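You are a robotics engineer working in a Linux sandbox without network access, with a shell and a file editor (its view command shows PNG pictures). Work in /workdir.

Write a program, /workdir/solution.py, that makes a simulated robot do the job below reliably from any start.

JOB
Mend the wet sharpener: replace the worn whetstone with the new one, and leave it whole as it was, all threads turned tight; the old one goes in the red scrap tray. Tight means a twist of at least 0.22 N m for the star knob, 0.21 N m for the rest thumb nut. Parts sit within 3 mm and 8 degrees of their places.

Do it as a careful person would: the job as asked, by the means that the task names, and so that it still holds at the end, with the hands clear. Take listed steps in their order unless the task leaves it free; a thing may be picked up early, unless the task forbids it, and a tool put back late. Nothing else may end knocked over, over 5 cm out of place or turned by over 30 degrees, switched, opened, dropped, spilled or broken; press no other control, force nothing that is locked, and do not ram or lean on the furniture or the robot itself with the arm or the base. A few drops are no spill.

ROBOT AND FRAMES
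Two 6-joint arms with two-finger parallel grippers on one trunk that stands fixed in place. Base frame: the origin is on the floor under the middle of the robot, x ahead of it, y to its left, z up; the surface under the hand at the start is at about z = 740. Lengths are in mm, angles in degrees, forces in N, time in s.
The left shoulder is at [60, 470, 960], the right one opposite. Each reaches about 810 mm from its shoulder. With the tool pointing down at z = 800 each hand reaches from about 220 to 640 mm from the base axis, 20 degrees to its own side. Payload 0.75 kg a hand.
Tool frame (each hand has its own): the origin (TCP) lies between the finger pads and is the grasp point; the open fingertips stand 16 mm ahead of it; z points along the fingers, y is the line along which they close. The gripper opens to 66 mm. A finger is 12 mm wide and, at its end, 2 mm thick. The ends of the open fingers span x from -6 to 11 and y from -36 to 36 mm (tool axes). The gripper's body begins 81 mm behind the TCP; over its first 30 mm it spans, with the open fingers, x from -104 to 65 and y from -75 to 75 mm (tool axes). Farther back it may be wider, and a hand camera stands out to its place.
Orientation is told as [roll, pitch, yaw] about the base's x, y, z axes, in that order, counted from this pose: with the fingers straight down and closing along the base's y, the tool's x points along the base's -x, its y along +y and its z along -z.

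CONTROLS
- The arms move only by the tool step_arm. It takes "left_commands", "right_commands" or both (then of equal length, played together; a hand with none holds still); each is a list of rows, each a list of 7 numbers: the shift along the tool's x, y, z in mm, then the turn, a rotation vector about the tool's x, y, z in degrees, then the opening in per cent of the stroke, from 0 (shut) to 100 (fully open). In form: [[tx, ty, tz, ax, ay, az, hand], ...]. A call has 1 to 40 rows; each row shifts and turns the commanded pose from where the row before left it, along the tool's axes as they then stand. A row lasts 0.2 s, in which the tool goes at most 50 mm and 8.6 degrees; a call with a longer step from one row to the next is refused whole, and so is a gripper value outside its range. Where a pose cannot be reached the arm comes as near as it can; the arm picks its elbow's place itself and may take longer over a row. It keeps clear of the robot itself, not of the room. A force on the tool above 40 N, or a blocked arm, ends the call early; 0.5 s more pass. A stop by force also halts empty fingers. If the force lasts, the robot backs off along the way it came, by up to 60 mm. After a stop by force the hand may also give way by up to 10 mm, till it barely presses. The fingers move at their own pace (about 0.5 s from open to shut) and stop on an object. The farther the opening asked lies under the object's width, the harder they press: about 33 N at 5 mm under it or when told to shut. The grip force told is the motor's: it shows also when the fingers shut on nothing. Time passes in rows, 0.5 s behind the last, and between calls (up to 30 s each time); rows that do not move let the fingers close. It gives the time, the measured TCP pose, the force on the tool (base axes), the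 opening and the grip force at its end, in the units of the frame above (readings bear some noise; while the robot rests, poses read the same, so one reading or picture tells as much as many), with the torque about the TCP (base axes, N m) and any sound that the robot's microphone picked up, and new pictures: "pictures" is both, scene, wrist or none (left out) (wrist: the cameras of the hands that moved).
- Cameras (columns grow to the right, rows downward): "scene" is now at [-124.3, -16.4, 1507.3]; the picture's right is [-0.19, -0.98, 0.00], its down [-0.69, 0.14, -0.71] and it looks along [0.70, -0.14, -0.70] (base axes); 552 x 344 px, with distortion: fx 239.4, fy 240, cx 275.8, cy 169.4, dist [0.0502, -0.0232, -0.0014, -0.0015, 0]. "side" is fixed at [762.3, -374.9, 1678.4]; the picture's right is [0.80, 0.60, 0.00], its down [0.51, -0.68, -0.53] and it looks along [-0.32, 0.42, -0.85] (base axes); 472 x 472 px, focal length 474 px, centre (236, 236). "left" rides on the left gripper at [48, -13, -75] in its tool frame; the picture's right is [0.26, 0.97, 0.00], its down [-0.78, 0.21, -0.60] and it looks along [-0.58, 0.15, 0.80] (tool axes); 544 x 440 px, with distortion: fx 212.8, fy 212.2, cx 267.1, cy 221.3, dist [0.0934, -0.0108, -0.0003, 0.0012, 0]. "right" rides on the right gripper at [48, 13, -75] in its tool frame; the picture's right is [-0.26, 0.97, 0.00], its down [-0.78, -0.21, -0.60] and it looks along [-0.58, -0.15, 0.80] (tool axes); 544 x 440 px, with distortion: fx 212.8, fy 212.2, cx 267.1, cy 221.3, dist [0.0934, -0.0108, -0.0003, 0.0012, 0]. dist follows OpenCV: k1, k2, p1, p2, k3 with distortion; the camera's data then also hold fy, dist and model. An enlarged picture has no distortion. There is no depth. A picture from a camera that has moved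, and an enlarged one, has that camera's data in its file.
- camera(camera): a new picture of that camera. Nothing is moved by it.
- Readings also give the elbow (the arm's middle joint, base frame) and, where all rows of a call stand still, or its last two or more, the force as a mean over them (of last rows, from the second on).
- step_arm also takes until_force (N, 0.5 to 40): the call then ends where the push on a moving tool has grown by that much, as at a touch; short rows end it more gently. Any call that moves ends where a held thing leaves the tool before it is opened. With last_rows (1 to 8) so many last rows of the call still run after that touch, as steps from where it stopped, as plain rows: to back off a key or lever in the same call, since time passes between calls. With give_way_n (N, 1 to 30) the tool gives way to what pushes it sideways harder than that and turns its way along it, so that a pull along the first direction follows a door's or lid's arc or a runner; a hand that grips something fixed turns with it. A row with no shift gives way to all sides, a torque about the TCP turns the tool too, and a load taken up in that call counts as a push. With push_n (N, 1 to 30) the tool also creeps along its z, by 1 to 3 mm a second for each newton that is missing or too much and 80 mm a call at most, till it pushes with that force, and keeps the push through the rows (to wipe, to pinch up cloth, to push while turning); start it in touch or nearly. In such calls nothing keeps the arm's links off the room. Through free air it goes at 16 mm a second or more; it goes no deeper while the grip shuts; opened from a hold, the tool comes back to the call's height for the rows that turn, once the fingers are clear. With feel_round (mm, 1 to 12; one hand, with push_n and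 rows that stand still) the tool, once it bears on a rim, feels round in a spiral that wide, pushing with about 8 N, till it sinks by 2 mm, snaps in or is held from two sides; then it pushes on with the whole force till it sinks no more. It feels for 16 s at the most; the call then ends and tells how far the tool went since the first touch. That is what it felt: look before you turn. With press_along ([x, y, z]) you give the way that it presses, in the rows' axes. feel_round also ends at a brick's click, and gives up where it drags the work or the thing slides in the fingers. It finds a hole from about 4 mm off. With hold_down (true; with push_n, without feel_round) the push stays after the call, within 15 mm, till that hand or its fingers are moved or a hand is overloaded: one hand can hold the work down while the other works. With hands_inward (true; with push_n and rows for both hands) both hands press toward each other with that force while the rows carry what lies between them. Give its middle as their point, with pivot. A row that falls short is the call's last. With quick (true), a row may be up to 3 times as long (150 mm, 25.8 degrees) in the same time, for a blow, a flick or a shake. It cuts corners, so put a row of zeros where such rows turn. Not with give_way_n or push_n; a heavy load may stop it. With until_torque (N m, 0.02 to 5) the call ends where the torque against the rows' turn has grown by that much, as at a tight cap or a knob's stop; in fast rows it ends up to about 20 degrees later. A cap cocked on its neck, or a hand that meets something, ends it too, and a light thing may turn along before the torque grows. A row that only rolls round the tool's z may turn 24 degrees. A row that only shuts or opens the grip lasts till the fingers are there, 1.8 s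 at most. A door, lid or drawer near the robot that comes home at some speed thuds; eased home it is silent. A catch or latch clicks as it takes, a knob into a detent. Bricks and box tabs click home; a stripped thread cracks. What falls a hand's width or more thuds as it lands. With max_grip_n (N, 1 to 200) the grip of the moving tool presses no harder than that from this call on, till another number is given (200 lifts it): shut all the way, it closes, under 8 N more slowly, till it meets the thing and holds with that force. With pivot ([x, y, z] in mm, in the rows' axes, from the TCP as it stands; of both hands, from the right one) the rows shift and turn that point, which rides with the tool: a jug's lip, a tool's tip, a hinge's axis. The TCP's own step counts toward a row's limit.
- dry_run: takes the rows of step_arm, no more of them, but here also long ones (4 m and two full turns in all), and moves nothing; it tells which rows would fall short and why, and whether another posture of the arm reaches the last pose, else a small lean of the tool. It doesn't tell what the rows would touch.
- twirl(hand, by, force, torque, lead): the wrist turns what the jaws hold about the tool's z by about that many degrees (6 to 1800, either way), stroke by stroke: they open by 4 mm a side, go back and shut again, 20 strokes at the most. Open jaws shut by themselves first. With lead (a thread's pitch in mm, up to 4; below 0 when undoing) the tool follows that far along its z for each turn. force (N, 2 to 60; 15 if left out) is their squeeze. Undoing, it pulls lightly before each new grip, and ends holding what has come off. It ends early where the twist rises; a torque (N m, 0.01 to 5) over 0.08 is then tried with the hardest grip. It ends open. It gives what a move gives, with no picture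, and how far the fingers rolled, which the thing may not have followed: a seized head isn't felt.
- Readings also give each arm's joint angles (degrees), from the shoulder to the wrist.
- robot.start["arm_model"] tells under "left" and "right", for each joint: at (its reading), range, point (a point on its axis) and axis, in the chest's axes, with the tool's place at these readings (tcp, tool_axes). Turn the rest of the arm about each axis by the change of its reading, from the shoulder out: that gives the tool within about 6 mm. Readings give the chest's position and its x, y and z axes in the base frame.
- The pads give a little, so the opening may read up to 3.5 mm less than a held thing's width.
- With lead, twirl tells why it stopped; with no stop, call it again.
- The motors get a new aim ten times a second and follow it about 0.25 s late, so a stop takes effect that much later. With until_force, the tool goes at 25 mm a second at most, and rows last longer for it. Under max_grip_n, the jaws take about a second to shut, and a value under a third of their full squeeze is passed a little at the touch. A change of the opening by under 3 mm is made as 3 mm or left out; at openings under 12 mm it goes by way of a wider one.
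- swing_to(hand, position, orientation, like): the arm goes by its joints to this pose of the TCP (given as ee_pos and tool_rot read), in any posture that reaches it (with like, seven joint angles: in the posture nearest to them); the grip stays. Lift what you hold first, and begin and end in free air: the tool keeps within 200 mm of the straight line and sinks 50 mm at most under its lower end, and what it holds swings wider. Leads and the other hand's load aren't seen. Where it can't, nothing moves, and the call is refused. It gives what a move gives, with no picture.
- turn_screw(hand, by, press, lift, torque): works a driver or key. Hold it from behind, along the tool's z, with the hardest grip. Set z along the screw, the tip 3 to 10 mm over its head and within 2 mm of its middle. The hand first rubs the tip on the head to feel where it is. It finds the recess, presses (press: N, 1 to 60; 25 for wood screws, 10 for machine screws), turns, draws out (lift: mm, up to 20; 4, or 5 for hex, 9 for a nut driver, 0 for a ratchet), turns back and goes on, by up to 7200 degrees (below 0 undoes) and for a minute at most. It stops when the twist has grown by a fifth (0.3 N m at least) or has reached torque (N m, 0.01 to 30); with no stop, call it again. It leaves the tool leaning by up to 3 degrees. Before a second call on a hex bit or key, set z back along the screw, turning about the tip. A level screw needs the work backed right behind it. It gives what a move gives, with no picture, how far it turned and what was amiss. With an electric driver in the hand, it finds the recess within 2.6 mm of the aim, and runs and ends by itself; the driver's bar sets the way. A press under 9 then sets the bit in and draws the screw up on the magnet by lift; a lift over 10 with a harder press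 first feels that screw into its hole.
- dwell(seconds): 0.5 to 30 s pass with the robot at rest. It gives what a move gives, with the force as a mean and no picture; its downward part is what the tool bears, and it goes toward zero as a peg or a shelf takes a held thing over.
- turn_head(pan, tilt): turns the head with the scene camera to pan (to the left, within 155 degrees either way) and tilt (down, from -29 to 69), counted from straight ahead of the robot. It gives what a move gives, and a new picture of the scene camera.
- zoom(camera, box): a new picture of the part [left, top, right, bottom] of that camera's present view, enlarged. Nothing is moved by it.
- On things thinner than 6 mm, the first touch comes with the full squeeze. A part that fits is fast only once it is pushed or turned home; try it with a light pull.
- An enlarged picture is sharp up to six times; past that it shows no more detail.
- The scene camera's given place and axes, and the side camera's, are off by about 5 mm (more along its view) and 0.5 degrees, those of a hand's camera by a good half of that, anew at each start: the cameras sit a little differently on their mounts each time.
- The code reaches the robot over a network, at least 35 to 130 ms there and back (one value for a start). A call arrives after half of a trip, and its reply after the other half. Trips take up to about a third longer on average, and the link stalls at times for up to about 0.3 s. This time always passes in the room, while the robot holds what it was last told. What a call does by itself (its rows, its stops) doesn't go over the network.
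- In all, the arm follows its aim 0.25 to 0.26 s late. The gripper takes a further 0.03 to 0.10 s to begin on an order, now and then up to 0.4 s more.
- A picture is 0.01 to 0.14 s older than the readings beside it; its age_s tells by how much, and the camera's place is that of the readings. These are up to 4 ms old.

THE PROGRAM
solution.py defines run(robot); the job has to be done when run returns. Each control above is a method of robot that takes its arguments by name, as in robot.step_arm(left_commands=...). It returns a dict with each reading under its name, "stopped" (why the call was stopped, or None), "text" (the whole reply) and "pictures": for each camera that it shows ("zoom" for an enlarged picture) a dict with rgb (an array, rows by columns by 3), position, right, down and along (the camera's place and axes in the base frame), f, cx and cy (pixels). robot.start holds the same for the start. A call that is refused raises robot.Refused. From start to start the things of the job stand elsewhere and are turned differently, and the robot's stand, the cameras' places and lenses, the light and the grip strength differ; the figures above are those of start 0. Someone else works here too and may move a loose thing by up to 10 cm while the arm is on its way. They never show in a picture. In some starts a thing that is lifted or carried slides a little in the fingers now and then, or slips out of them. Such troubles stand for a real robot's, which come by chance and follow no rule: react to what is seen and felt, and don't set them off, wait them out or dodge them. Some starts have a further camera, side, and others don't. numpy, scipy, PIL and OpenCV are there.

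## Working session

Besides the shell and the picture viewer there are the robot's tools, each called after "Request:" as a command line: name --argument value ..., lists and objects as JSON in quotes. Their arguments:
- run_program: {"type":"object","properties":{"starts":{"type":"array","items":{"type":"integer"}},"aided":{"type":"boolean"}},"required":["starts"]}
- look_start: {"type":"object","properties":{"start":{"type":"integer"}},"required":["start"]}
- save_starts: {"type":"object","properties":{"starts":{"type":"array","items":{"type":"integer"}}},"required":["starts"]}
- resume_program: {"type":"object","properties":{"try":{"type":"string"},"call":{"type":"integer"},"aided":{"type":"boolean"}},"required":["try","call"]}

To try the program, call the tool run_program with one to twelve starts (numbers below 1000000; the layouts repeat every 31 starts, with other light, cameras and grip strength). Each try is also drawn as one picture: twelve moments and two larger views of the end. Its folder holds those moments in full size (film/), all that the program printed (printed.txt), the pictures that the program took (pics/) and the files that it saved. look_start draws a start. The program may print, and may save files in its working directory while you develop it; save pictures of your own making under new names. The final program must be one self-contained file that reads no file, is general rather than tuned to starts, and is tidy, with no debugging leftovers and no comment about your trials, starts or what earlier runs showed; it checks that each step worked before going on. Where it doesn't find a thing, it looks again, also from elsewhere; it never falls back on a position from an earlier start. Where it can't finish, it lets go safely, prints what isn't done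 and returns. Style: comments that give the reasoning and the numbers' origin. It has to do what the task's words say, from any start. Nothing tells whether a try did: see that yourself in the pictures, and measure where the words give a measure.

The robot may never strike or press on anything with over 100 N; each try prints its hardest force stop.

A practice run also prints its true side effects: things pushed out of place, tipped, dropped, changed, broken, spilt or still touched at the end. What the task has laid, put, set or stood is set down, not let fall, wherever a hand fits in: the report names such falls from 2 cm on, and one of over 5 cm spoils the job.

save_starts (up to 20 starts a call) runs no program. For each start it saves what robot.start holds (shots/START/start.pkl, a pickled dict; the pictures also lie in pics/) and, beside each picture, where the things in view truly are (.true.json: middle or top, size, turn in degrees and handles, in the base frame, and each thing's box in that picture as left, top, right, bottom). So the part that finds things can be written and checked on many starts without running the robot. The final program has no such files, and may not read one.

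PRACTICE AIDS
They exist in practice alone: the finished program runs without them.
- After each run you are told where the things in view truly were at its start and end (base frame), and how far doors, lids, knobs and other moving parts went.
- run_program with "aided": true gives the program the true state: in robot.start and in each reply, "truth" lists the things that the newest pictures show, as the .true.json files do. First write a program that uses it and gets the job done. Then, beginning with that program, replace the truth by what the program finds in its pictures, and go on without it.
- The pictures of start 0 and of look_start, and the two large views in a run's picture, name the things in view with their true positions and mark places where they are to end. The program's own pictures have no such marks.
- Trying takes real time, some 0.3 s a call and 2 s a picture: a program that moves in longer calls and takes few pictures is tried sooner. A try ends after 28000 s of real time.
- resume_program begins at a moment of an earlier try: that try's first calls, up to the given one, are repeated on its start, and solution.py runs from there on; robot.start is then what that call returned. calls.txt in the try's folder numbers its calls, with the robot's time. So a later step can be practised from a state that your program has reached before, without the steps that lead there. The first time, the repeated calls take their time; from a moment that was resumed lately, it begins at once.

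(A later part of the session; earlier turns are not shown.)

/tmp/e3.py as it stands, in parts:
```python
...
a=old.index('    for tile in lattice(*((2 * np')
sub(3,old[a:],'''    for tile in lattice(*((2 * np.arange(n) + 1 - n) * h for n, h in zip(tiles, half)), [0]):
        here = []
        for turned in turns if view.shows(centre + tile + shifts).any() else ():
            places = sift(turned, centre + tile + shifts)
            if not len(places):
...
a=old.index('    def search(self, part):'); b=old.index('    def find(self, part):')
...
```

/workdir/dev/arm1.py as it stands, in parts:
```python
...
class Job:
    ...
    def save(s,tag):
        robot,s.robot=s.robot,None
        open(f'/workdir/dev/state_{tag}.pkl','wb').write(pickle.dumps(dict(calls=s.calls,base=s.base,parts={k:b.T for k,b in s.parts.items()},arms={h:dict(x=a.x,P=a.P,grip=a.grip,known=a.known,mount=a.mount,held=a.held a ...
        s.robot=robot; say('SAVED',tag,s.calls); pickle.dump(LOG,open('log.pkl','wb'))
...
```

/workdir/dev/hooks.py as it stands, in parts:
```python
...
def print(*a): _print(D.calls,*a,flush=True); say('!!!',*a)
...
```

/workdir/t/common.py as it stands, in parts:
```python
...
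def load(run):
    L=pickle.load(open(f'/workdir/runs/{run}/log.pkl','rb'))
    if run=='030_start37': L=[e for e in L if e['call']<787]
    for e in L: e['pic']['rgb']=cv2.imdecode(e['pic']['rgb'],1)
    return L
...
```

Request:
run_program --starts '[100,101,102,103,105,106,107,111,112,114,115,116]'

```text
start 100: the program ran to its end; ended at 1430 s after 843 calls; force stops 0; side effects: none; picture: runs/034_start100/film.png
truly, at the start (base frame, mm): new whetstone middle [450.0, 325.0, 774.0], turned -90.0 degrees; stone flange middle [365.0, 50.0, 864.0], turned -90.0 degrees; tool rest middle [318.0, 50.0, 874.0], turned -90.0 degrees; drip feeder middle [457.0, 50.0, 891.0], turned -90.0 degrees; star knob middle [365.0, 50.0, 881.0], turned -90.0 degrees; rest thumb nut middle [318.0, 145.0, 881.0], turned -90.0 degrees; rest thumb nut middle [318.0, -45.0, 881.0], turned -90.0 degrees; worn whetstone middle [365.0, 50.0, 847.0], turned -90.0 degrees; red scrap tray top [435.0, -225.0, 756.0], turned 90.0 degrees; wet sharpener middle [390.0, 50.0, 820.0], turned -90.0 degrees; red scrap tray middle [435.0, -225.0, 763.0], turned -90.0 degrees; sharpener board middle [395.0, 50.0, 752.0], turned -90.0 degrees
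truly, at the end (base frame, mm): new whetstone middle [365.0, 50.0, 847.0], turned -33.0 degrees; stone flange middle [365.0, 50.0, 864.0], turned -101.0 degrees; tool rest middle [318.0, 50.0, 874.0], turned -90.0 degrees; drip feeder middle [457.0, 49.0, 891.0], turned -90.0 degrees; star knob middle [365.0, 50.0, 881.0], turned -77.0 degrees; rest thumb nut middle [318.0, 145.0, 881.0], turned -122.0 degrees; rest thumb nut middle [318.0, -45.0, 881.0], turned -53.0 degrees; worn whetstone middle [436.0, -226.0, 766.0], turned -30.0 degrees; red scrap tray top [435.0, -225.0, 756.0], turned 90.0 degrees; green boot sock middle [425.0, 708.0, 743.0], its own corners (two of the hem, then the upper outer ends) [[253.0, 753.0, 746.0], [426.0, 622.0, 741.0], [613.0, 716.0, 742.0], [574.0, 786.0, 745.0]], the middle of its top edge [412.0, 720.0, 742.0], 100% lying open

start 101: the program ran to its end; ended at 2668 s after 1029 calls; force stops 0; side effects: drip feeder on the floor; picture: runs/034_start101/film.png
truly, at the start (base frame, mm): new whetstone middle [550.0, 225.0, 774.0], turned -90.0 degrees; stone flange middle [465.0, -50.0, 864.0], turned -90.0 degrees; tool rest middle [418.0, -50.0, 874.0], turned -90.0 degrees; drip feeder middle [557.0, -50.0, 891.0], turned -90.0 degrees; star knob middle [465.0, -50.0, 881.0], turned -90.0 degrees; rest thumb nut middle [418.0, 45.0, 881.0], turned -90.0 degrees; rest thumb nut middle [418.0, -145.0, 881.0], turned -90.0 degrees; worn whetstone middle [465.0, -50.0, 847.0], turned -90.0 degrees; red scrap tray top [535.0, -325.0, 756.0], turned 90.0 degrees; wet sharpener middle [490.0, -50.0, 820.0], turned -90.0 degrees; red scrap tray middle [535.0, -325.0, 763.0], turned -90.0 degrees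; sharpener board middle [495.0, -50.0, 752.0], turned -90.0 degrees
truly, at the end (base frame, mm): new whetstone middle [465.0, -51.0, 847.0], turned -46.0 degrees; stone flange middle [465.0, -50.0, 864.0], turned -91.0 degrees; tool rest middle [418.0, -50.0, 874.0], turned -90.0 degrees; drip feeder middle [129.0, -407.0, 36.0], turned -155.0 degrees; star knob middle [465.0, -50.0, 881.0], turned -38.0 degrees; rest thumb nut middle [418.0, 45.0, 881.0], turned -49.0 degrees; rest thumb nut middle [418.0, -145.0, 881.0], turned -48.0 degrees; worn whetstone middle [537.0, -325.0, 766.0], turned -44.0 degrees; red scrap tray top [540.0, -325.0, 756.0], turned 89.0 degrees; green boot sock middle [525.0, 608.0, 743.0], its own corners (two of the hem, then the upper outer ends) [[353.0, 653.0, 746.0], [526.0, 522.0, 741.0], [713.0, 616.0, 742.0], [674.0, 686.0, 745.0]], the middle of its top edge [512.0, 620.0, 742.0], 100% lying open; green boot sock middle [525.0, 736.0, 743.0], its own corners (two of the hem, then the upper outer ends) [[353.0, 781.0, 746.0], [526.0, 650.0, 741.0], [713.0, 744.0, 742.0], [674.0, 814.0, 745.0]], the middle of its top edge [512.0, 748.0, 742.0], 100% lying open
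Trying to fit the drip feeder: the drip feeder is not to be seen.
Trying to fit the drip feeder: the drip feeder is not to be seen.
Trying to fit the drip feeder: the drip feeder is not to be seen.
Trying to fit the drip feeder: the drip feeder is not to be seen.
Trying to fit the drip feeder: the drip feeder is not to be seen.
Trying to fit the drip feeder: the drip feeder is not to be seen.
Giving up: no attempt worked. Not done: fit the drip feeder.

start 102: the program ran to its end; ended at 1360 s after 849 calls; force stops 0; side effects: none; picture: runs/034_start102/film.png
truly, at the start (base frame, mm): new whetstone middle [450.0, 175.0, 774.0], turned -90.0 degrees; stone flange middle [365.0, -100.0, 864.0], turned -90.0 degrees; tool rest middle [318.0, -100.0, 874.0], turned -90.0 degrees; drip feeder middle [457.0, -100.0, 891.0], turned -90.0 degrees; star knob middle [365.0, -100.0, 881.0], turned -90.0 degrees; rest thumb nut middle [318.0, -5.0, 881.0], turned -90.0 degrees; rest thumb nut middle [318.0, -195.0, 881.0], turned -90.0 degrees; worn whetstone middle [365.0, -100.0, 847.0], turned -90.0 degrees; red scrap tray top [435.0, -375.0, 756.0], turned 90.0 degrees; wet sharpener middle [390.0, -100.0, 820.0], turned -90.0 degrees; red scrap tray middle [435.0, -375.0, 763.0], turned -90.0 degrees; sharpener board middle [395.0, -100.0, 752.0], turned -90.0 degrees
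truly, at the end (base frame, mm): new whetstone middle [365.0, -100.0, 847.0], turned -17.0 degrees; stone flange middle [365.0, -100.0, 864.0], turned -91.0 degrees; tool rest middle [318.0, -100.0, 874.0], turned -90.0 degrees; drip feeder middle [458.0, -99.0, 891.0], turned -90.0 degrees; star knob middle [365.0, -100.0, 881.0], turned -33.0 degrees; rest thumb nut middle [318.0, -5.0, 881.0], turned -44.0 degrees; rest thumb nut middle [318.0, -195.0, 881.0], turned -49.0 degrees; worn whetstone middle [438.0, -376.0, 766.0], turned -29.0 degrees; red scrap tray top [435.0, -375.0, 756.0], turned 90.0 degrees; green boot sock middle [425.0, 558.0, 743.0], its own corners (two of the hem, then the upper outer ends) [[253.0, 603.0, 746.0], [426.0, 472.0, 741.0], [613.0, 566.0, 742.0], [574.0, 636.0, 745.0]], the middle of its top edge [412.0, 570.0, 742.0], 100% lying open; red scrap tray middle [435.0, -375.0, 763.0], turned -90.0 degrees; green boot sock middle [425.0, 686.0, 743.0], its own corners (two of the hem, then the upper outer ends) [[253.0, 731.0, 746.0], [426.0, 600.0, 741.0], [613.0, 694.0, 742.0], [574.0, 764.0, 745.0]], the middle of its top edge [412.0, 698.0, 742.0], 100% lying open

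start 103: the program ran to its end; ended at 1360 s after 842 calls; force stops 0; side effects: none; picture: runs/034_start103/film.png
truly, at the start (base frame, mm): new whetstone middle [500.0, 125.0, 774.0], turned -90.0 degrees; stone flange middle [415.0, -150.0, 864.0], turned -90.0 degrees; tool rest middle [368.0, -150.0, 874.0], turned -90.0 degrees; drip feeder middle [507.0, -150.0, 891.0], turned -90.0 degrees; star knob middle [415.0, -150.0, 881.0], turned -90.0 degrees; rest thumb nut middle [368.0, -55.0, 881.0], turned -90.0 degrees; rest thumb nut middle [368.0, -245.0, 881.0], turned -90.0 degrees; worn whetstone middle [415.0, -150.0, 847.0], turned -90.0 degrees; red scrap tray top [485.0, -425.0, 756.0], turned 90.0 degrees; wet sharpener middle [440.0, -150.0, 820.0], turned -90.0 degrees; red scrap tray middle [485.0, -425.0, 763.0], turned -90.0 degrees; sharpener board middle [445.0, -150.0, 752.0], turned -90.0 degrees
truly, at the end (base frame, mm): new whetstone middle [415.0, -150.0, 847.0], turned -32.0 degrees; stone flange middle [415.0, -150.0, 864.0], turned -91.0 degrees; tool rest middle [369.0, -149.0, 874.0], turned -90.0 degrees; drip feeder middle [507.0, -150.0, 891.0], turned -90.0 degrees; star knob middle [415.0, -150.0, 881.0], turned -38.0 degrees; rest thumb nut middle [368.0, -55.0, 881.0], turned -106.0 degrees; rest thumb nut middle [368.0, -245.0, 881.0], turned -121.0 degrees; worn whetstone middle [487.0, -424.0, 766.0], turned -29.0 degrees; red scrap tray top [485.0, -425.0, 756.0], turned 90.0 degrees; green boot sock middle [475.0, 508.0, 743.0], its own corners (two of the hem, then the upper outer ends) [[303.0, 553.0, 746.0], [476.0, 422.0, 741.0], [663.0, 516.0, 742.0], [624.0, 586.0, 745.0]],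 the middle of its top edge [462.0, 520.0, 742.0], 100% lying open; red scrap tray middle [485.0, -425.0, 763.0], turned -90.0 degrees; green boot sock middle [475.0, 636.0, 743.0], its own corners (two of the hem, then the upper outer ends) [[303.0, 681.0, 746.0], [476.0, 550.0, 741.0], [663.0, 644.0, 742.0], [624.0, 714.0, 745.0]], the middle of its top edge [462.0, 648.0, 742.0], 100% lying open

start 105: the program ran to its end; ended at 1378 s after 830 calls; force stops 0; side effects: none; picture: runs/034_start105/film.png
truly, at the start (base frame, mm): new whetstone middle [450.0, 225.0, 774.0], turned -90.0 degrees; stone flange middle [365.0, -50.0, 864.0], turned -90.0 degrees; tool rest middle [318.0, -50.0, 874.0], turned -90.0 degrees; drip feeder middle [457.0, -50.0, 891.0], turned -90.0 degrees; star knob middle [365.0, -50.0, 881.0], turned -90.0 degrees; rest thumb nut middle [318.0, 45.0, 881.0], turned -90.0 degrees; rest thumb nut middle [318.0, -145.0, 881.0], turned -90.0 degrees; worn whetstone middle [365.0, -50.0, 847.0], turned -90.0 degrees; red scrap tray top [435.0, -325.0, 756.0], turned 90.0 degrees; wet sharpener middle [390.0, -50.0, 820.0], turned -90.0 degrees; sharpener board middle [395.0, -50.0, 752.0], turned -90.0 degrees; red scrap tray middle [435.0, -325.0, 763.0], turned -90.0 degrees
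truly, at the end (base frame, mm): new whetstone middle [365.0, -50.0, 847.0], turned -32.0 degrees; stone flange middle [365.0, -50.0, 864.0], turned -91.0 degrees; tool rest middle [319.0, -49.0, 874.0], turned -90.0 degrees; drip feeder middle [457.0, -49.0, 891.0], turned -91.0 degrees; star knob middle [365.0, -50.0, 881.0], turned -34.0 degrees; rest thumb nut middle [318.0, 45.0, 881.0], turned -53.0 degrees; rest thumb nut middle [318.0, -145.0, 881.0], turned 22.0 degrees; worn whetstone middle [436.0, -326.0, 766.0], turned -30.0 degrees; red scrap tray top [435.0, -325.0, 756.0], turned 90.0 degrees; green boot sock middle [425.0, 608.0, 743.0], its own corners (two of the hem, then the upper outer ends) [[253.0, 653.0, 746.0], [426.0, 522.0, 741.0], [613.0, 616.0, 742.0], [574.0, 686.0, 745.0]], the middle of its top edge [412.0, 620.0, 742.0], 100% lying open; green boot sock middle [425.0, 736.0, 743.0], its own corners (two of the hem, then the upper outer ends) [[253.0, 781.0, 746.0], [426.0, 650.0, 741.0], [613.0, 744.0, 742.0], [574.0, 814.0, 745.0]], the middle of its top edge [412.0, 748.0, 742.0], 100% lying open; red scrap tray middle [435.0, -325.0, 763.0], turned -90.0 degrees

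start 106: the program ran to its end; ended at 1530 s after 953 calls; force stops 0; side effects: none; picture: runs/034_start106/film.png
truly, at the start (base frame, mm): new whetstone middle [500.0, 275.0, 774.0], turned -90.0 degrees; stone flange middle [415.0, 0.0, 864.0], turned -90.0 degrees; tool rest middle [368.0, 0.0, 874.0], turned -90.0 degrees; drip feeder middle [507.0, 0.0, 891.0], turned -90.0 degrees; star knob middle [415.0, 0.0, 881.0], turned -90.0 degrees; rest thumb nut middle [368.0, 95.0, 881.0], turned -90.0 degrees; rest thumb nut middle [368.0, -95.0, 881.0], turned -90.0 degrees; worn whetstone middle [415.0, 0.0, 847.0], turned -90.0 degrees; red scrap tray top [485.0, -275.0, 756.0], turned 90.0 degrees; wet sharpener middle [440.0, 0.0, 820.0], turned -90.0 degrees; sharpener board middle [445.0, 0.0, 752.0], turned -90.0 degrees; red scrap tray middle [485.0, -275.0, 763.0], turned -90.0 degrees
truly, at the end (base frame, mm): new whetstone middle [415.0, 0.0, 847.0], turned -32.0 degrees; stone flange middle [415.0, 0.0, 864.0], turned -75.0 degrees; tool rest middle [369.0, 1.0, 874.0], turned -90.0 degrees; drip feeder middle [508.0, -1.0, 891.0], turned -90.0 degrees; star knob middle [416.0, 0.0, 881.0], turned -52.0 degrees; rest thumb nut middle [369.0, 95.0, 881.0], turned -48.0 degrees; rest thumb nut middle [369.0, -95.0, 881.0], turned -176.0 degrees; worn whetstone middle [487.0, -276.0, 766.0], turned 1.0 degrees; red scrap tray top [486.0, -275.0, 756.0], turned 90.0 degrees; green boot sock middle [475.0, 658.0, 743.0], its own corners (two of the hem, then the upper outer ends) [[303.0, 703.0, 746.0], [476.0, 572.0, 741.0], [663.0, 666.0, 742.0], [624.0, 736.0, 745.0]], the middle of its top edge [462.0, 670.0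, 742.0], 100% lying open; green boot sock middle [475.0, 786.0, 743.0], its own corners (two of the hem, then the upper outer ends) [[303.0, 831.0, 746.0], [476.0, 700.0, 741.0], [663.0, 794.0, 742.0], [624.0, 864.0, 745.0]], the middle of its top edge [462.0, 798.0, 742.0], 100% lying open
Trying to take off the right thumb nut: something holds the hand back.
Trying to put the worn stone in the scrap tray: stopped in row 2 (right hand): the held thing left the tool; the commanded pose is now the measured one.

start 107: the program ran to its end; ended at 1404 s after 892 calls; force stops 0; side effects: none; picture: runs/034_start107/film.png
truly, at the start (base frame, mm): new whetstone middle [550.0, 225.0, 774.0], turned -90.0 degrees; stone flange middle [465.0, -50.0, 864.0], turned -90.0 degrees; tool rest middle [418.0, -50.0, 874.0], turned -90.0 degrees; drip feeder middle [557.0, -50.0, 891.0], turned -90.0 degrees; star knob middle [465.0, -50.0, 881.0], turned -90.0 degrees; rest thumb nut middle [418.0, 45.0, 881.0], turned -90.0 degrees; rest thumb nut middle [418.0, -145.0, 881.0], turned -90.0 degrees; worn whetstone middle [465.0, -50.0, 847.0], turned -90.0 degrees; red scrap tray top [535.0, -325.0, 756.0], turned 90.0 degrees; wet sharpener middle [490.0, -50.0, 820.0], turned -90.0 degrees; red scrap tray middle [535.0, -325.0, 763.0], turned -90.0 degrees; sharpener board middle [495.0, -50.0, 752.0], turned -90.0 degrees
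truly, at the end (base frame, mm): new whetstone middle [465.0, -51.0, 847.0], turned -46.0 degrees; stone flange middle [465.0, -50.0, 864.0], turned -91.0 degrees; tool rest middle [418.0, -50.0, 874.0], turned -90.0 degrees; drip feeder middle [558.0, -49.0, 891.0], turned -90.0 degrees; star knob middle [465.0, -50.0, 881.0], turned -36.0 degrees; rest thumb nut middle [418.0, 45.0, 881.0], turned -50.0 degrees; rest thumb nut middle [418.0, -145.0, 881.0], turned -34.0 degrees; worn whetstone middle [535.0, -325.0, 766.0], turned -29.0 degrees; red scrap tray top [535.0, -325.0, 756.0], turned 90.0 degrees; green boot sock middle [525.0, 608.0, 743.0], its own corners (two of the hem, then the upper outer ends) [[353.0, 653.0, 746.0], [526.0, 522.0, 741.0], [713.0, 616.0, 742.0], [674.0, 686.0, 745.0]], the middle of its top edge [512.0, 620.0, 742.0], 100% lying open

start 111: the program ran to its end; ended at 1381 s after 833 calls; force stops 0; side effects: none; picture: runs/034_start111/film.png
truly, at the start (base frame, mm): new whetstone middle [500.0, 375.0, 774.0], turned -90.0 degrees; stone flange middle [415.0, 100.0, 864.0], turned -90.0 degrees; tool rest middle [368.0, 100.0, 874.0], turned -90.0 degrees; drip feeder middle [507.0, 100.0, 891.0], turned -90.0 degrees; star knob middle [415.0, 100.0, 881.0], turned -90.0 degrees; rest thumb nut middle [368.0, 195.0, 881.0], turned -90.0 degrees; rest thumb nut middle [368.0, 5.0, 881.0], turned -90.0 degrees; worn whetstone middle [415.0, 100.0, 847.0], turned -90.0 degrees; red scrap tray top [485.0, -175.0, 756.0], turned 90.0 degrees; wet sharpener middle [440.0, 100.0, 820.0], turned -90.0 degrees; sharpener board middle [445.0, 100.0, 752.0], turned -90.0 degrees; red scrap tray middle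 [485.0, -175.0, 763.0], turned -90.0 degrees; sharpener leaflet middle [762.0, 141.0, 873.0], turned -97.0 degrees
truly, at the end (base frame, mm): new whetstone middle [415.0, 100.0, 847.0], turned -31.0 degrees; stone flange middle [415.0, 100.0, 864.0], turned -89.0 degrees; tool rest middle [368.0, 100.0, 874.0], turned -90.0 degrees; drip feeder middle [506.0, 101.0, 891.0], turned -90.0 degrees; star knob middle [415.0, 100.0, 881.0], turned -36.0 degrees; rest thumb nut middle [368.0, 195.0, 881.0], turned -44.0 degrees; rest thumb nut middle [368.0, 5.0, 881.0], turned 20.0 degrees; worn whetstone middle [486.0, -175.0, 766.0], turned -30.0 degrees; red scrap tray top [485.0, -175.0, 756.0], turned 90.0 degrees; green boot sock middle [475.0, 758.0, 743.0], its own corners (two of the hem, then the upper outer ends) [[303.0, 803.0, 746.0], [476.0, 672.0, 741.0], [663.0, 766.0, 742.0], [624.0, 836.0, 745.0]], the middle of its top edge [462.0, 770.0, 742.0], 100% lying open

start 112: the program ran to its end; ended at 1406 s after 884 calls; force stops 0; side effects: none; picture: runs/034_start112/film.png
truly, at the start (base frame, mm): new whetstone middle [550.0, 125.0, 774.0], turned -90.0 degrees; stone flange middle [465.0, -150.0, 864.0], turned -90.0 degrees; tool rest middle [418.0, -150.0, 874.0], turned -90.0 degrees; drip feeder middle [557.0, -150.0, 891.0], turned -90.0 degrees; star knob middle [465.0, -150.0, 881.0], turned -90.0 degrees; rest thumb nut middle [418.0, -55.0, 881.0], turned -90.0 degrees; rest thumb nut middle [418.0, -245.0, 881.0], turned -90.0 degrees; worn whetstone middle [465.0, -150.0, 847.0], turned -90.0 degrees; red scrap tray top [535.0, -425.0, 756.0], turned 90.0 degrees; wet sharpener middle [490.0,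 -150.0, 820.0], turned -90.0 degrees; sharpener board middle [495.0, -150.0, 752.0], turned -90.0 degrees; red scrap tray middle [535.0, -425.0, 763.0], turned -90.0 degrees
truly, at the end (base frame, mm): new whetstone middle [465.0, -150.0, 847.0], turned 1.0 degrees; stone flange middle [465.0, -150.0, 864.0], turned -93.0 degrees; tool rest middle [419.0, -150.0, 874.0], turned -90.0 degrees; drip feeder middle [558.0, -150.0, 891.0], turned -90.0 degrees; star knob middle [465.0, -150.0, 881.0], turned -53.0 degrees; rest thumb nut middle [418.0, -55.0, 881.0], turned 28.0 degrees; rest thumb nut middle [418.0, -245.0, 881.0], turned -50.0 degrees; worn whetstone middle [536.0, -424.0, 766.0], turned -14.0 degrees; red scrap tray top [535.0, -425.0, 756.0], turned 90.0 degrees; green boot sock middle [525.0, 508.0, 743.0], its own corners (two of the hem, then the upper outer ends) [[353.0, 553.0, 746.0], [526.0, 422.0, 741.0], [713.0, 516.0, 742.0], [674.0, 586.0, 745.0]], the middle of its top edge [512.0, 520.0, 742.0], 100% lying open; red scrap tray middle [535.0, -425.0, 763.0], turned -90.0 degrees; green boot sock middle [525.0, 636.0, 743.0], its own corners (two of the hem, then the upper outer ends) [[353.0, 681.0, 746.0], [526.0, 550.0, 741.0], [713.0, 644.0, 742.0], [674.0, 714.0, 745.0]], the middle of its top edge [512.0, 648.0, 742.0], 100% lying open
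Trying to take off the star knob: the fingers came down on something.

start 114: the program ran to its end; ended at 1459 s after 857 calls; force stops 0; side effects: none; picture: runs/034_start114/film.png
truly, at the start (base frame, mm): new whetstone middle [500.0, 175.0, 774.0], turned -90.0 degrees; stone flange middle [415.0, -100.0, 864.0], turned -90.0 degrees; tool rest middle [368.0, -100.0, 874.0], turned -90.0 degrees; drip feeder middle [507.0, -100.0, 891.0], turned -90.0 degrees; star knob middle [415.0, -100.0, 881.0], turned -90.0 degrees; rest thumb nut middle [368.0, -5.0, 881.0], turned -90.0 degrees; rest thumb nut middle [368.0, -195.0, 881.0], turned -90.0 degrees; worn whetstone middle [415.0, -100.0, 847.0], turned -90.0 degrees; red scrap tray top [485.0, -375.0, 756.0], turned 90.0 degrees; wet sharpener middle [440.0, -100.0, 820.0], turned -90.0 degrees; sharpener board middle [445.0, -100.0, 752.0], turned -90.0 degrees; red scrap tray middle [485.0, -375.0, 763.0], turned -90.0 degrees
truly, at the end (base frame, mm): new whetstone middle [415.0, -100.0, 847.0], turned -31.0 degrees; stone flange middle [415.0, -100.0, 864.0], turned -91.0 degrees; tool rest middle [368.0, -101.0, 874.0], turned -90.0 degrees; drip feeder middle [508.0, -99.0, 891.0], turned -90.0 degrees; star knob middle [415.0, -100.0, 881.0], turned -110.0 degrees; rest thumb nut middle [368.0, -5.0, 881.0], turned -46.0 degrees; rest thumb nut middle [368.0, -195.0, 881.0], turned -47.0 degrees; worn whetstone middle [488.0, -375.0, 766.0], turned -29.0 degrees; red scrap tray top [485.0, -375.0, 756.0], turned 90.0 degrees; green boot sock middle [475.0, 558.0, 743.0], its own corners (two of the hem, then the upper outer ends) [[303.0, 603.0, 746.0], [476.0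, 472.0, 741.0], [663.0, 566.0, 742.0], [624.0, 637.0, 745.0]], the middle of its top edge [462.0, 570.0, 742.0], 100% lying open; green boot sock middle [475.0, 686.0, 743.0], its own corners (two of the hem, then the upper outer ends) [[303.0, 731.0, 746.0], [476.0, 600.0, 741.0], [663.0, 694.0, 742.0], [624.0, 765.0, 745.0]], the middle of its top edge [462.0, 698.0, 742.0], 100% lying open; red scrap tray middle [485.0, -375.0, 763.0], turned -90.0 degrees

start 115: the program ran to its end; ended at 1671 s after 967 calls; force stops 0; side effects: none; picture: runs/034_start115/film.png
truly, at the start (base frame, mm): new whetstone middle [500.0, 325.0, 774.0], turned -90.0 degrees; stone flange middle [415.0, 50.0, 864.0], turned -90.0 degrees; tool rest middle [368.0, 50.0, 874.0], turned -90.0 degrees; drip feeder middle [507.0, 50.0, 891.0], turned -90.0 degrees; star knob middle [415.0, 50.0, 881.0], turned -90.0 degrees; rest thumb nut middle [368.0, 145.0, 881.0], turned -90.0 degrees; rest thumb nut middle [368.0, -45.0, 881.0], turned -90.0 degrees; worn whetstone middle [415.0, 50.0, 847.0], turned -90.0 degrees; red scrap tray top [485.0, -225.0, 756.0], turned 90.0 degrees; wet sharpener middle [440.0, 50.0, 820.0], turned -90.0 degrees; sharpener board middle [445.0, 50.0, 752.0], turned -90.0 degrees; red scrap tray middle [485.0, -225.0, 763.0], turned -90.0 degrees
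truly, at the end (base frame, mm): new whetstone middle [415.0, 51.0, 847.0], turned -33.0 degrees; stone flange middle [415.0, 50.0, 864.0], turned -90.0 degrees; tool rest middle [367.0, 51.0, 874.0], turned -90.0 degrees; drip feeder middle [506.0, 50.0, 891.0], turned -90.0 degrees; star knob middle [415.0, 50.0, 881.0], turned -36.0 degrees; rest thumb nut middle [368.0, 145.0, 881.0], turned -46.0 degrees; rest thumb nut middle [368.0, -45.0, 881.0], turned -106.0 degrees; worn whetstone middle [486.0, -225.0, 766.0], turned -29.0 degrees; red scrap tray top [485.0, -225.0, 756.0], turned 90.0 degrees; green boot sock middle [475.0, 708.0, 743.0], its own corners (two of the hem, then the upper outer ends) [[303.0, 753.0, 746.0], [476.0, 622.0, 741.0], [663.0, 716.0, 742.0], [624.0, 786.0, 745.0]], the middle of its top edge [462.0, 720.0, 742.0], 100% lying open
Trying to take off the drip feeder: stopped in row 19 (left hand): the held thing left the tool; the commanded pose is now the measured one.
Trying to fit the drip feeder: it does not sit in its place.
Trying to fit the drip feeder: it does not sit in its place.

start 116: the program ran to its end; ended at 1442 s after 890 calls; force stops 0; side effects: none; picture: runs/034_start116/film.png
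truly, at the start (base frame, mm): new whetstone middle [550.0, 175.0, 774.0], turned -90.0 degrees; stone flange middle [465.0, -100.0, 864.0], turned -90.0 degrees; tool rest middle [418.0, -100.0, 874.0], turned -90.0 degrees; drip feeder middle [557.0, -100.0, 891.0], turned -90.0 degrees; star knob middle [465.0, -100.0, 881.0], turned -90.0 degrees; rest thumb nut middle [418.0, -5.0, 881.0], turned -90.0 degrees; rest thumb nut middle [418.0, -195.0, 881.0], turned -90.0 degrees; worn whetstone middle [465.0, -100.0, 847.0], turned -90.0 degrees; red scrap tray top [535.0, -375.0, 756.0], turned 90.0 degrees; wet sharpener middle [490.0, -100.0, 820.0], turned -90.0 degrees; sharpener board middle [495.0, -100.0, 752.0], turned -90.0 degrees
truly, at the end (base frame, mm): new whetstone middle [465.0, -101.0, 847.0], turned -45.0 degrees; stone flange middle [465.0, -100.0, 864.0], turned -91.0 degrees; tool rest middle [418.0, -101.0, 874.0], turned -90.0 degrees; drip feeder middle [557.0, -101.0, 891.0], turned -90.0 degrees; star knob middle [465.0, -100.0, 881.0], turned -107.0 degrees; rest thumb nut middle [418.0, -5.0, 881.0], turned 32.0 degrees; rest thumb nut middle [418.0, -195.0, 881.0], turned -49.0 degrees; worn whetstone middle [536.0, -375.0, 766.0], turned -28.0 degrees; red scrap tray top [535.0, -375.0, 756.0], turned 90.0 degrees; green boot sock middle [525.0, 558.0, 743.0], its own corners (two of the hem, then the upper outer ends) [[353.0, 603.0, 746.0], [526.0, 472.0, 741.0], [713.0, 566.0, 742.0], [674.0, 636.0, 745.0]], the middle of its top edge [512.0, 570.0, 742.0], 100% lying open; red scrap tray middle [535.0, -375.0, 763.0], turned -90.0 degrees; green boot sock middle [525.0, 686.0, 743.0], its own corners (two of the hem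, then the upper outer ends) [[353.0, 731.0, 746.0], [526.0, 600.0, 741.0], [713.0, 694.0, 742.0], [674.0, 764.0, 745.0]], the middle of its top edge [512.0, 698.0, 742.0], 100% lying open
```

View /workdir/runs/034_start101/film.png

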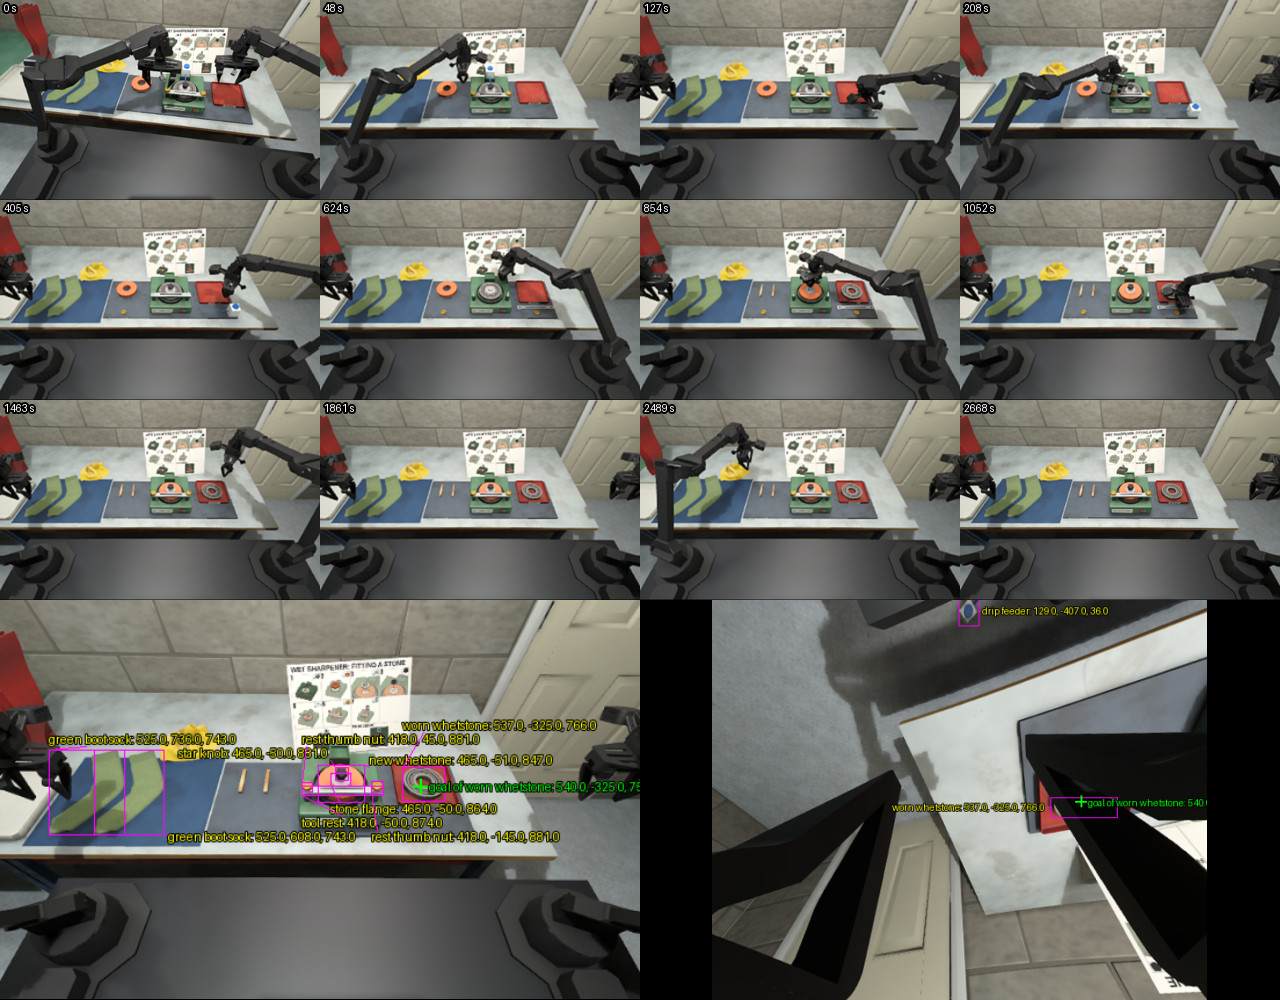

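```bash
cd /workdir && cp -r src src_034 && cp solution.py sol_034.py && ls runs/034_start101 runs/034_start101/film && ls runs/034_start101/pics | wc -l && ls runs/034_start101/pics | grep png | head -150 | tr '\n' ' ' && head -c 1500 runs/034_start101/calls.txt
```

```text
runs/034_start101:
calls.txt
film
film.png
pics
printed.txt
solution.py

runs/034_start101/film:
00_0s.png
01_48s.png
02_127s.png
03_208s.png
04_405s.png
05_624s.png
06_854s.png
07_1052s.png
08_1463s.png
09_1861s.png
10_2489s.png
11_2668s.png
310
000_left.png 000_right.png 000_scene.png 000_side.png 005_scene.png 006_zoom.png 007_zoom.png 008_zoom.png 010_zoom.png 012_zoom.png 015_left.png 017_left.png 021_left.png 025_right.png 028_right.png 031_right.png 034_right.png 046_right.png 060_right.png 078_right.png 082_left.png 087_left.png 1003_right.png 1005_right.png 1007_zoom.png 1008_zoom.png 1011_left.png 1014_right.png 1017_left.png 1020_right.png 1023_right.png 1025_right.png 1027_right.png 1029_right.png 1032_right.png 1034_zoom.png 1035_zoom.png 1037_left.png 1040_right.png 1043_left.png 1049_right.png 1051_right.png 1053_right.png 1055_zoom.png 1056_zoom.png 1058_left.png 1062_right.png 1064_right.png 1067_left.png 1069_left.png 1071_left.png 1073_left.png 1075_zoom.png 1076_zoom.png 1079_left.png 1082_right.png 1085_left.png 1089_left.png 1091_zoom.png 1092_zoom.png 1095_left.png 1098_right.png 1101_left.png 148_left.png 150_left.png 155_left.png 168_left.png 181_left.png 184_right.png 190_right.png 252_right.png 254_right.png 258_right.png 269_right.png 280_right.png 283_right.png 287_right.png 305_right.png 324_right.png 326_right.png 330_right.png 404_right.png 406_right.png 410_right.png 420_right.png 431_right.png 434_right.png 438_right.png 453_right.png 464_right.png 467_right.png 471_right.png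 481_right.png 495_right.png 499_left.png 506_left.png 515_left.png 517_left.png 530_left.png 533_right.png 539_right.png 546_right.png 548_right.png 565_right.png 568_right.png 572_right.png 580_right.png 582_right.png 595_right.png 606_right.png 608_right.png 612_right.png 701_right.png 704_right.png 709_right.png 716_right.png 720_right.png 735_right.png 738_right.png 743_right.png 752_right.png 757_right.png 773_right.png 775_right.png 779_right.png 844_right.png 847_left.png 851_left.png 859_left.png 861_left.png 872_left.png 874_left.png 879_left.png 941_left.png 944_right.png 946_right.png 949_right.png 951_zoom.png 952_zoom.png 954_left.png 958_right.png 961_left.png 966_right.png 968_right.png 970_zoom.png 971_zoom.png 974_left.png 977_right.png 980_left.png 985_right.png 1 7.2 s step_arm
2 12.6 s step_arm
3 13.7 s turn_head
4 16.7 s zoom
5 17.4 s zoom
6 22.8 s zoom
7 29.2 s zoom
8 30.4 s zoom
9 36.2 s step_arm
10 37.0 s step_arm
11 41.1 s step_arm
12 41.9 s step_arm
13 47.9 s step_arm
14 48.7 s step_arm
15 53.6 s step_arm
16 57.5 s step_arm
17 58.3 s step_arm
18 62.9 s step_arm
19 63.6 s step_arm
20 69.7 s step_arm
21 70.5 s step_arm
22 75.9 s step_arm
23 76.7 s step_arm
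24 78.0 s step_arm
25 80.0 s step_arm
26 82.0 s step_arm
27 83.6 s step_arm
28 85.0 s step_arm
29 86.3 s step_arm
30 88.1 s step_arm
31 90.1 s step_arm
32 91.4 s step_arm
33 92.4 s step_arm
34 93.4 s step_arm
35 94.2 s step_arm
36 95.7 s step_arm
37 96.5 s step_arm
38 97.6 s step_arm
39 98.7 s step_arm
40 99.4 s step_arm
41 100.6 s step_arm
42 105.8 s step_arm
43 108.0 s step_arm
44 108.8 s step_arm
45 109.8 s step_arm
46 111.4 s step_arm
47 112.7 s step_arm
48 114.1 s step_arm
49 115.1 s step_arm
50 116.2 s step_arm
51 117.0 s step_arm
52 118.0 s step_arm
53 120.1 s step_arm
54 122.5 s step_arm
55 124.9 s step_arm
56 127.0 s step_arm
57 129.4 s step_arm
58 131.8 s step_arm
59 132.6 s step_arm
60 136.8 s step_arm
61 141.8 s step_arm
62 142.5 s step_arm
63 143.6 s step_arm
64 145.6 s step_arm
65 147.6 s step_arm
66 148.3 s step_arm
67 150.2 s step_arm
68 151.2 s step_arm
69 152.1 s step_arm
70 155.1 s step_arm
71 156.0 s step_arm
72 159.1 s step_arm
73 160.1 s step_arm
74 163.0 s step_arm
75 164.8 s step_arm
76 167.8 s step_arm
77 168.6 s step_arm
78 169.3 s step_arm
79 170.3 
```

```bash
cd /workdir && cat t/pics.py; python3 - <<'EOF'
import json,glob
from PIL import Image,ImageDraw
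r='runs/034_start101/pics/'
names=['060_right','078_right','258_right','269_right','280_right','283_right','287_right','305_right','324_right','326_right','330_right','404_right']
W=Image.new('RGB',(544*4,440*3))
for k,n in enumerate(names):
    i=Image.open(r+n+'.png').convert('RGB'); ImageDraw.Draw(i).text((4,4),n,fill=(255,255,0)); W.paste(i,(k%4*544,k//4*440))
    j=json.load(open(r+n+'.json')); print(n,j.get('position'),j.get('along'))
W.save('v/a.png')
EOF
sed -n '235,330p' runs/034_start101/calls.txt | tr '\n' ';'
```

```text
# pics.py RUN call... [RUN call...]: whole pictures with the believed parts drawn
exec(open('/workdir/t/inhand.py').read().split("if __name__")[0])
ims=[];lab=[]
for it in sys.argv[1:]:
    if 'start' in it: L={e['call']:e for e in load(it)}; run=it; continue
    k=min(L,key=lambda c:abs(c-int(it))); e=L[k]; b,v,Q,riders=scene_of(e)
    ims.append(draw(e['pic']['rgb'],v,[p for p in b.parts if p.pose is not None and not p.untouched and p.name!=e.get('held')],riders+[SHARPENER],zoom=1) if os.environ.get('DRAW') else e['pic']['rgb']); lab.append(f'{run[-2:]} {k}')
sheet(ims,3,labels=lab)
060_right [365.9, -389.0, 931.9] [0.1478, -0.0911, -0.9848]
078_right [364.5, -389.8, 977.8] [0.1559, -0.1013, -0.9826]
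258_right [378.9, -170.6, 978.0] [0.5107, 0.3024, -0.8048]
269_right [342.7, -357.5, 931.0] [0.4011, 0.4253, -0.8113]
280_right [339.5, -356.1, 874.4] [0.4005, 0.4337, -0.8071]
283_right [406.0, -104.0, 996.5] [0.1401, 0.5602, -0.8164]
287_right [407.0, -105.4, 965.9] [0.1421, 0.5619, -0.8149]
305_right [405.5, -381.9, 939.0] [0.1223, 0.562, -0.818]
324_right [401.5, -381.3, 880.2] [0.1201, 0.5729, -0.8108]
326_right [415.8, -71.7, 991.6] [0.598, 0.244, -0.7635]
330_right [416.8, -72.0, 964.0] [0.5805, 0.241, -0.7778]
404_right [415.6, -73.1, 998.4] [0.6007, 0.2564, -0.7572]
235 415.9 s step_arm;236 416.9 s step_arm;237 417.7 s step_arm;238 418.7 s step_arm;239 420.8 s step_arm;240 422.8 s step_arm;241 423.6 s step_arm;242 428.9 s step_arm;243 429.8 s step_arm;244 431.2 s step_arm;245 433.0 s step_arm;246 434.8 s step_arm;247 435.5 s step_arm;248 436.6 s step_arm;249 437.3 s step_arm;250 438.1 s step_arm;251 438.9 s step_arm;252 439.6 s step_arm;253 440.6 s step_arm;254 441.4 s step_arm;255 442.5 s step_arm;256 443.7 s step_arm;257 444.5 s step_arm;258 445.4 s step_arm;259 446.4 s step_arm;260 447.2 s step_arm;261 448.1 s step_arm;262 452.4 s step_arm;263 454.2 s step_arm;264 455.0 s step_arm;265 457.4 s step_arm;266 460.6 s step_arm;267 464.2 s step_arm;268 465.1 s step_arm;269 466.3 s step_arm;270 467.3 s step_arm;271 468.2 s step_arm;272 469.2 s step_arm;273 470.0 s step_arm;274 470.9 s step_arm;275 471.7 s step_arm;276 472.5 s step_arm;277 473.4 s step_arm;278 475.2 s step_arm;279 477.2 s step_arm;280 478.3 s step_arm;281 480.3 s step_arm;282 481.1 s step_arm;283 486.5 s step_arm;284 487.2 s step_arm;285 488.9 s step_arm;286 490.3 s step_arm;287 492.1 s step_arm;288 492.8 s step_arm;289 493.7 s step_arm;290 495.9 s step_arm;291 497.2 s step_arm;292 498.7 s step_arm;293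 501.7 s step_arm;294 502.6 s step_arm;295 503.4 s step_arm;296 506.4 s step_arm;297 507.7 s step_arm;298 508.7 s step_arm;299 509.4 s step_arm;300 510.9 s step_arm;301 514.1 s step_arm;302 515.0 s step_arm;303 515.9 s step_arm;304 519.1 s step_arm;305 520.4 s step_arm;306 521.2 s step_arm;307 522.2 s step_arm;308 525.2 s step_arm;309 526.2 s step_arm;310 527.2 s step_arm;311 530.2 s step_arm;312 531.4 s step_arm;313 532.4 s step_arm;314 533.8 s step_arm;315 536.8 s step_arm;316 537.8 s step_arm;317 538.7 s step_arm;318 541.7 s step_arm;319 542.9 s step_arm;320 543.6 s step_arm;321 544.4 s step_arm;322 545.2 s step_arm;323 546.7 s step_arm;324 549.6 s step_arm;325 550.6 s step_arm;326 551.6 s step_arm;327 554.5 s step_arm;328 555.5 s step_arm;329 556.5 s step_arm;330 559.4 s step_arm;
```

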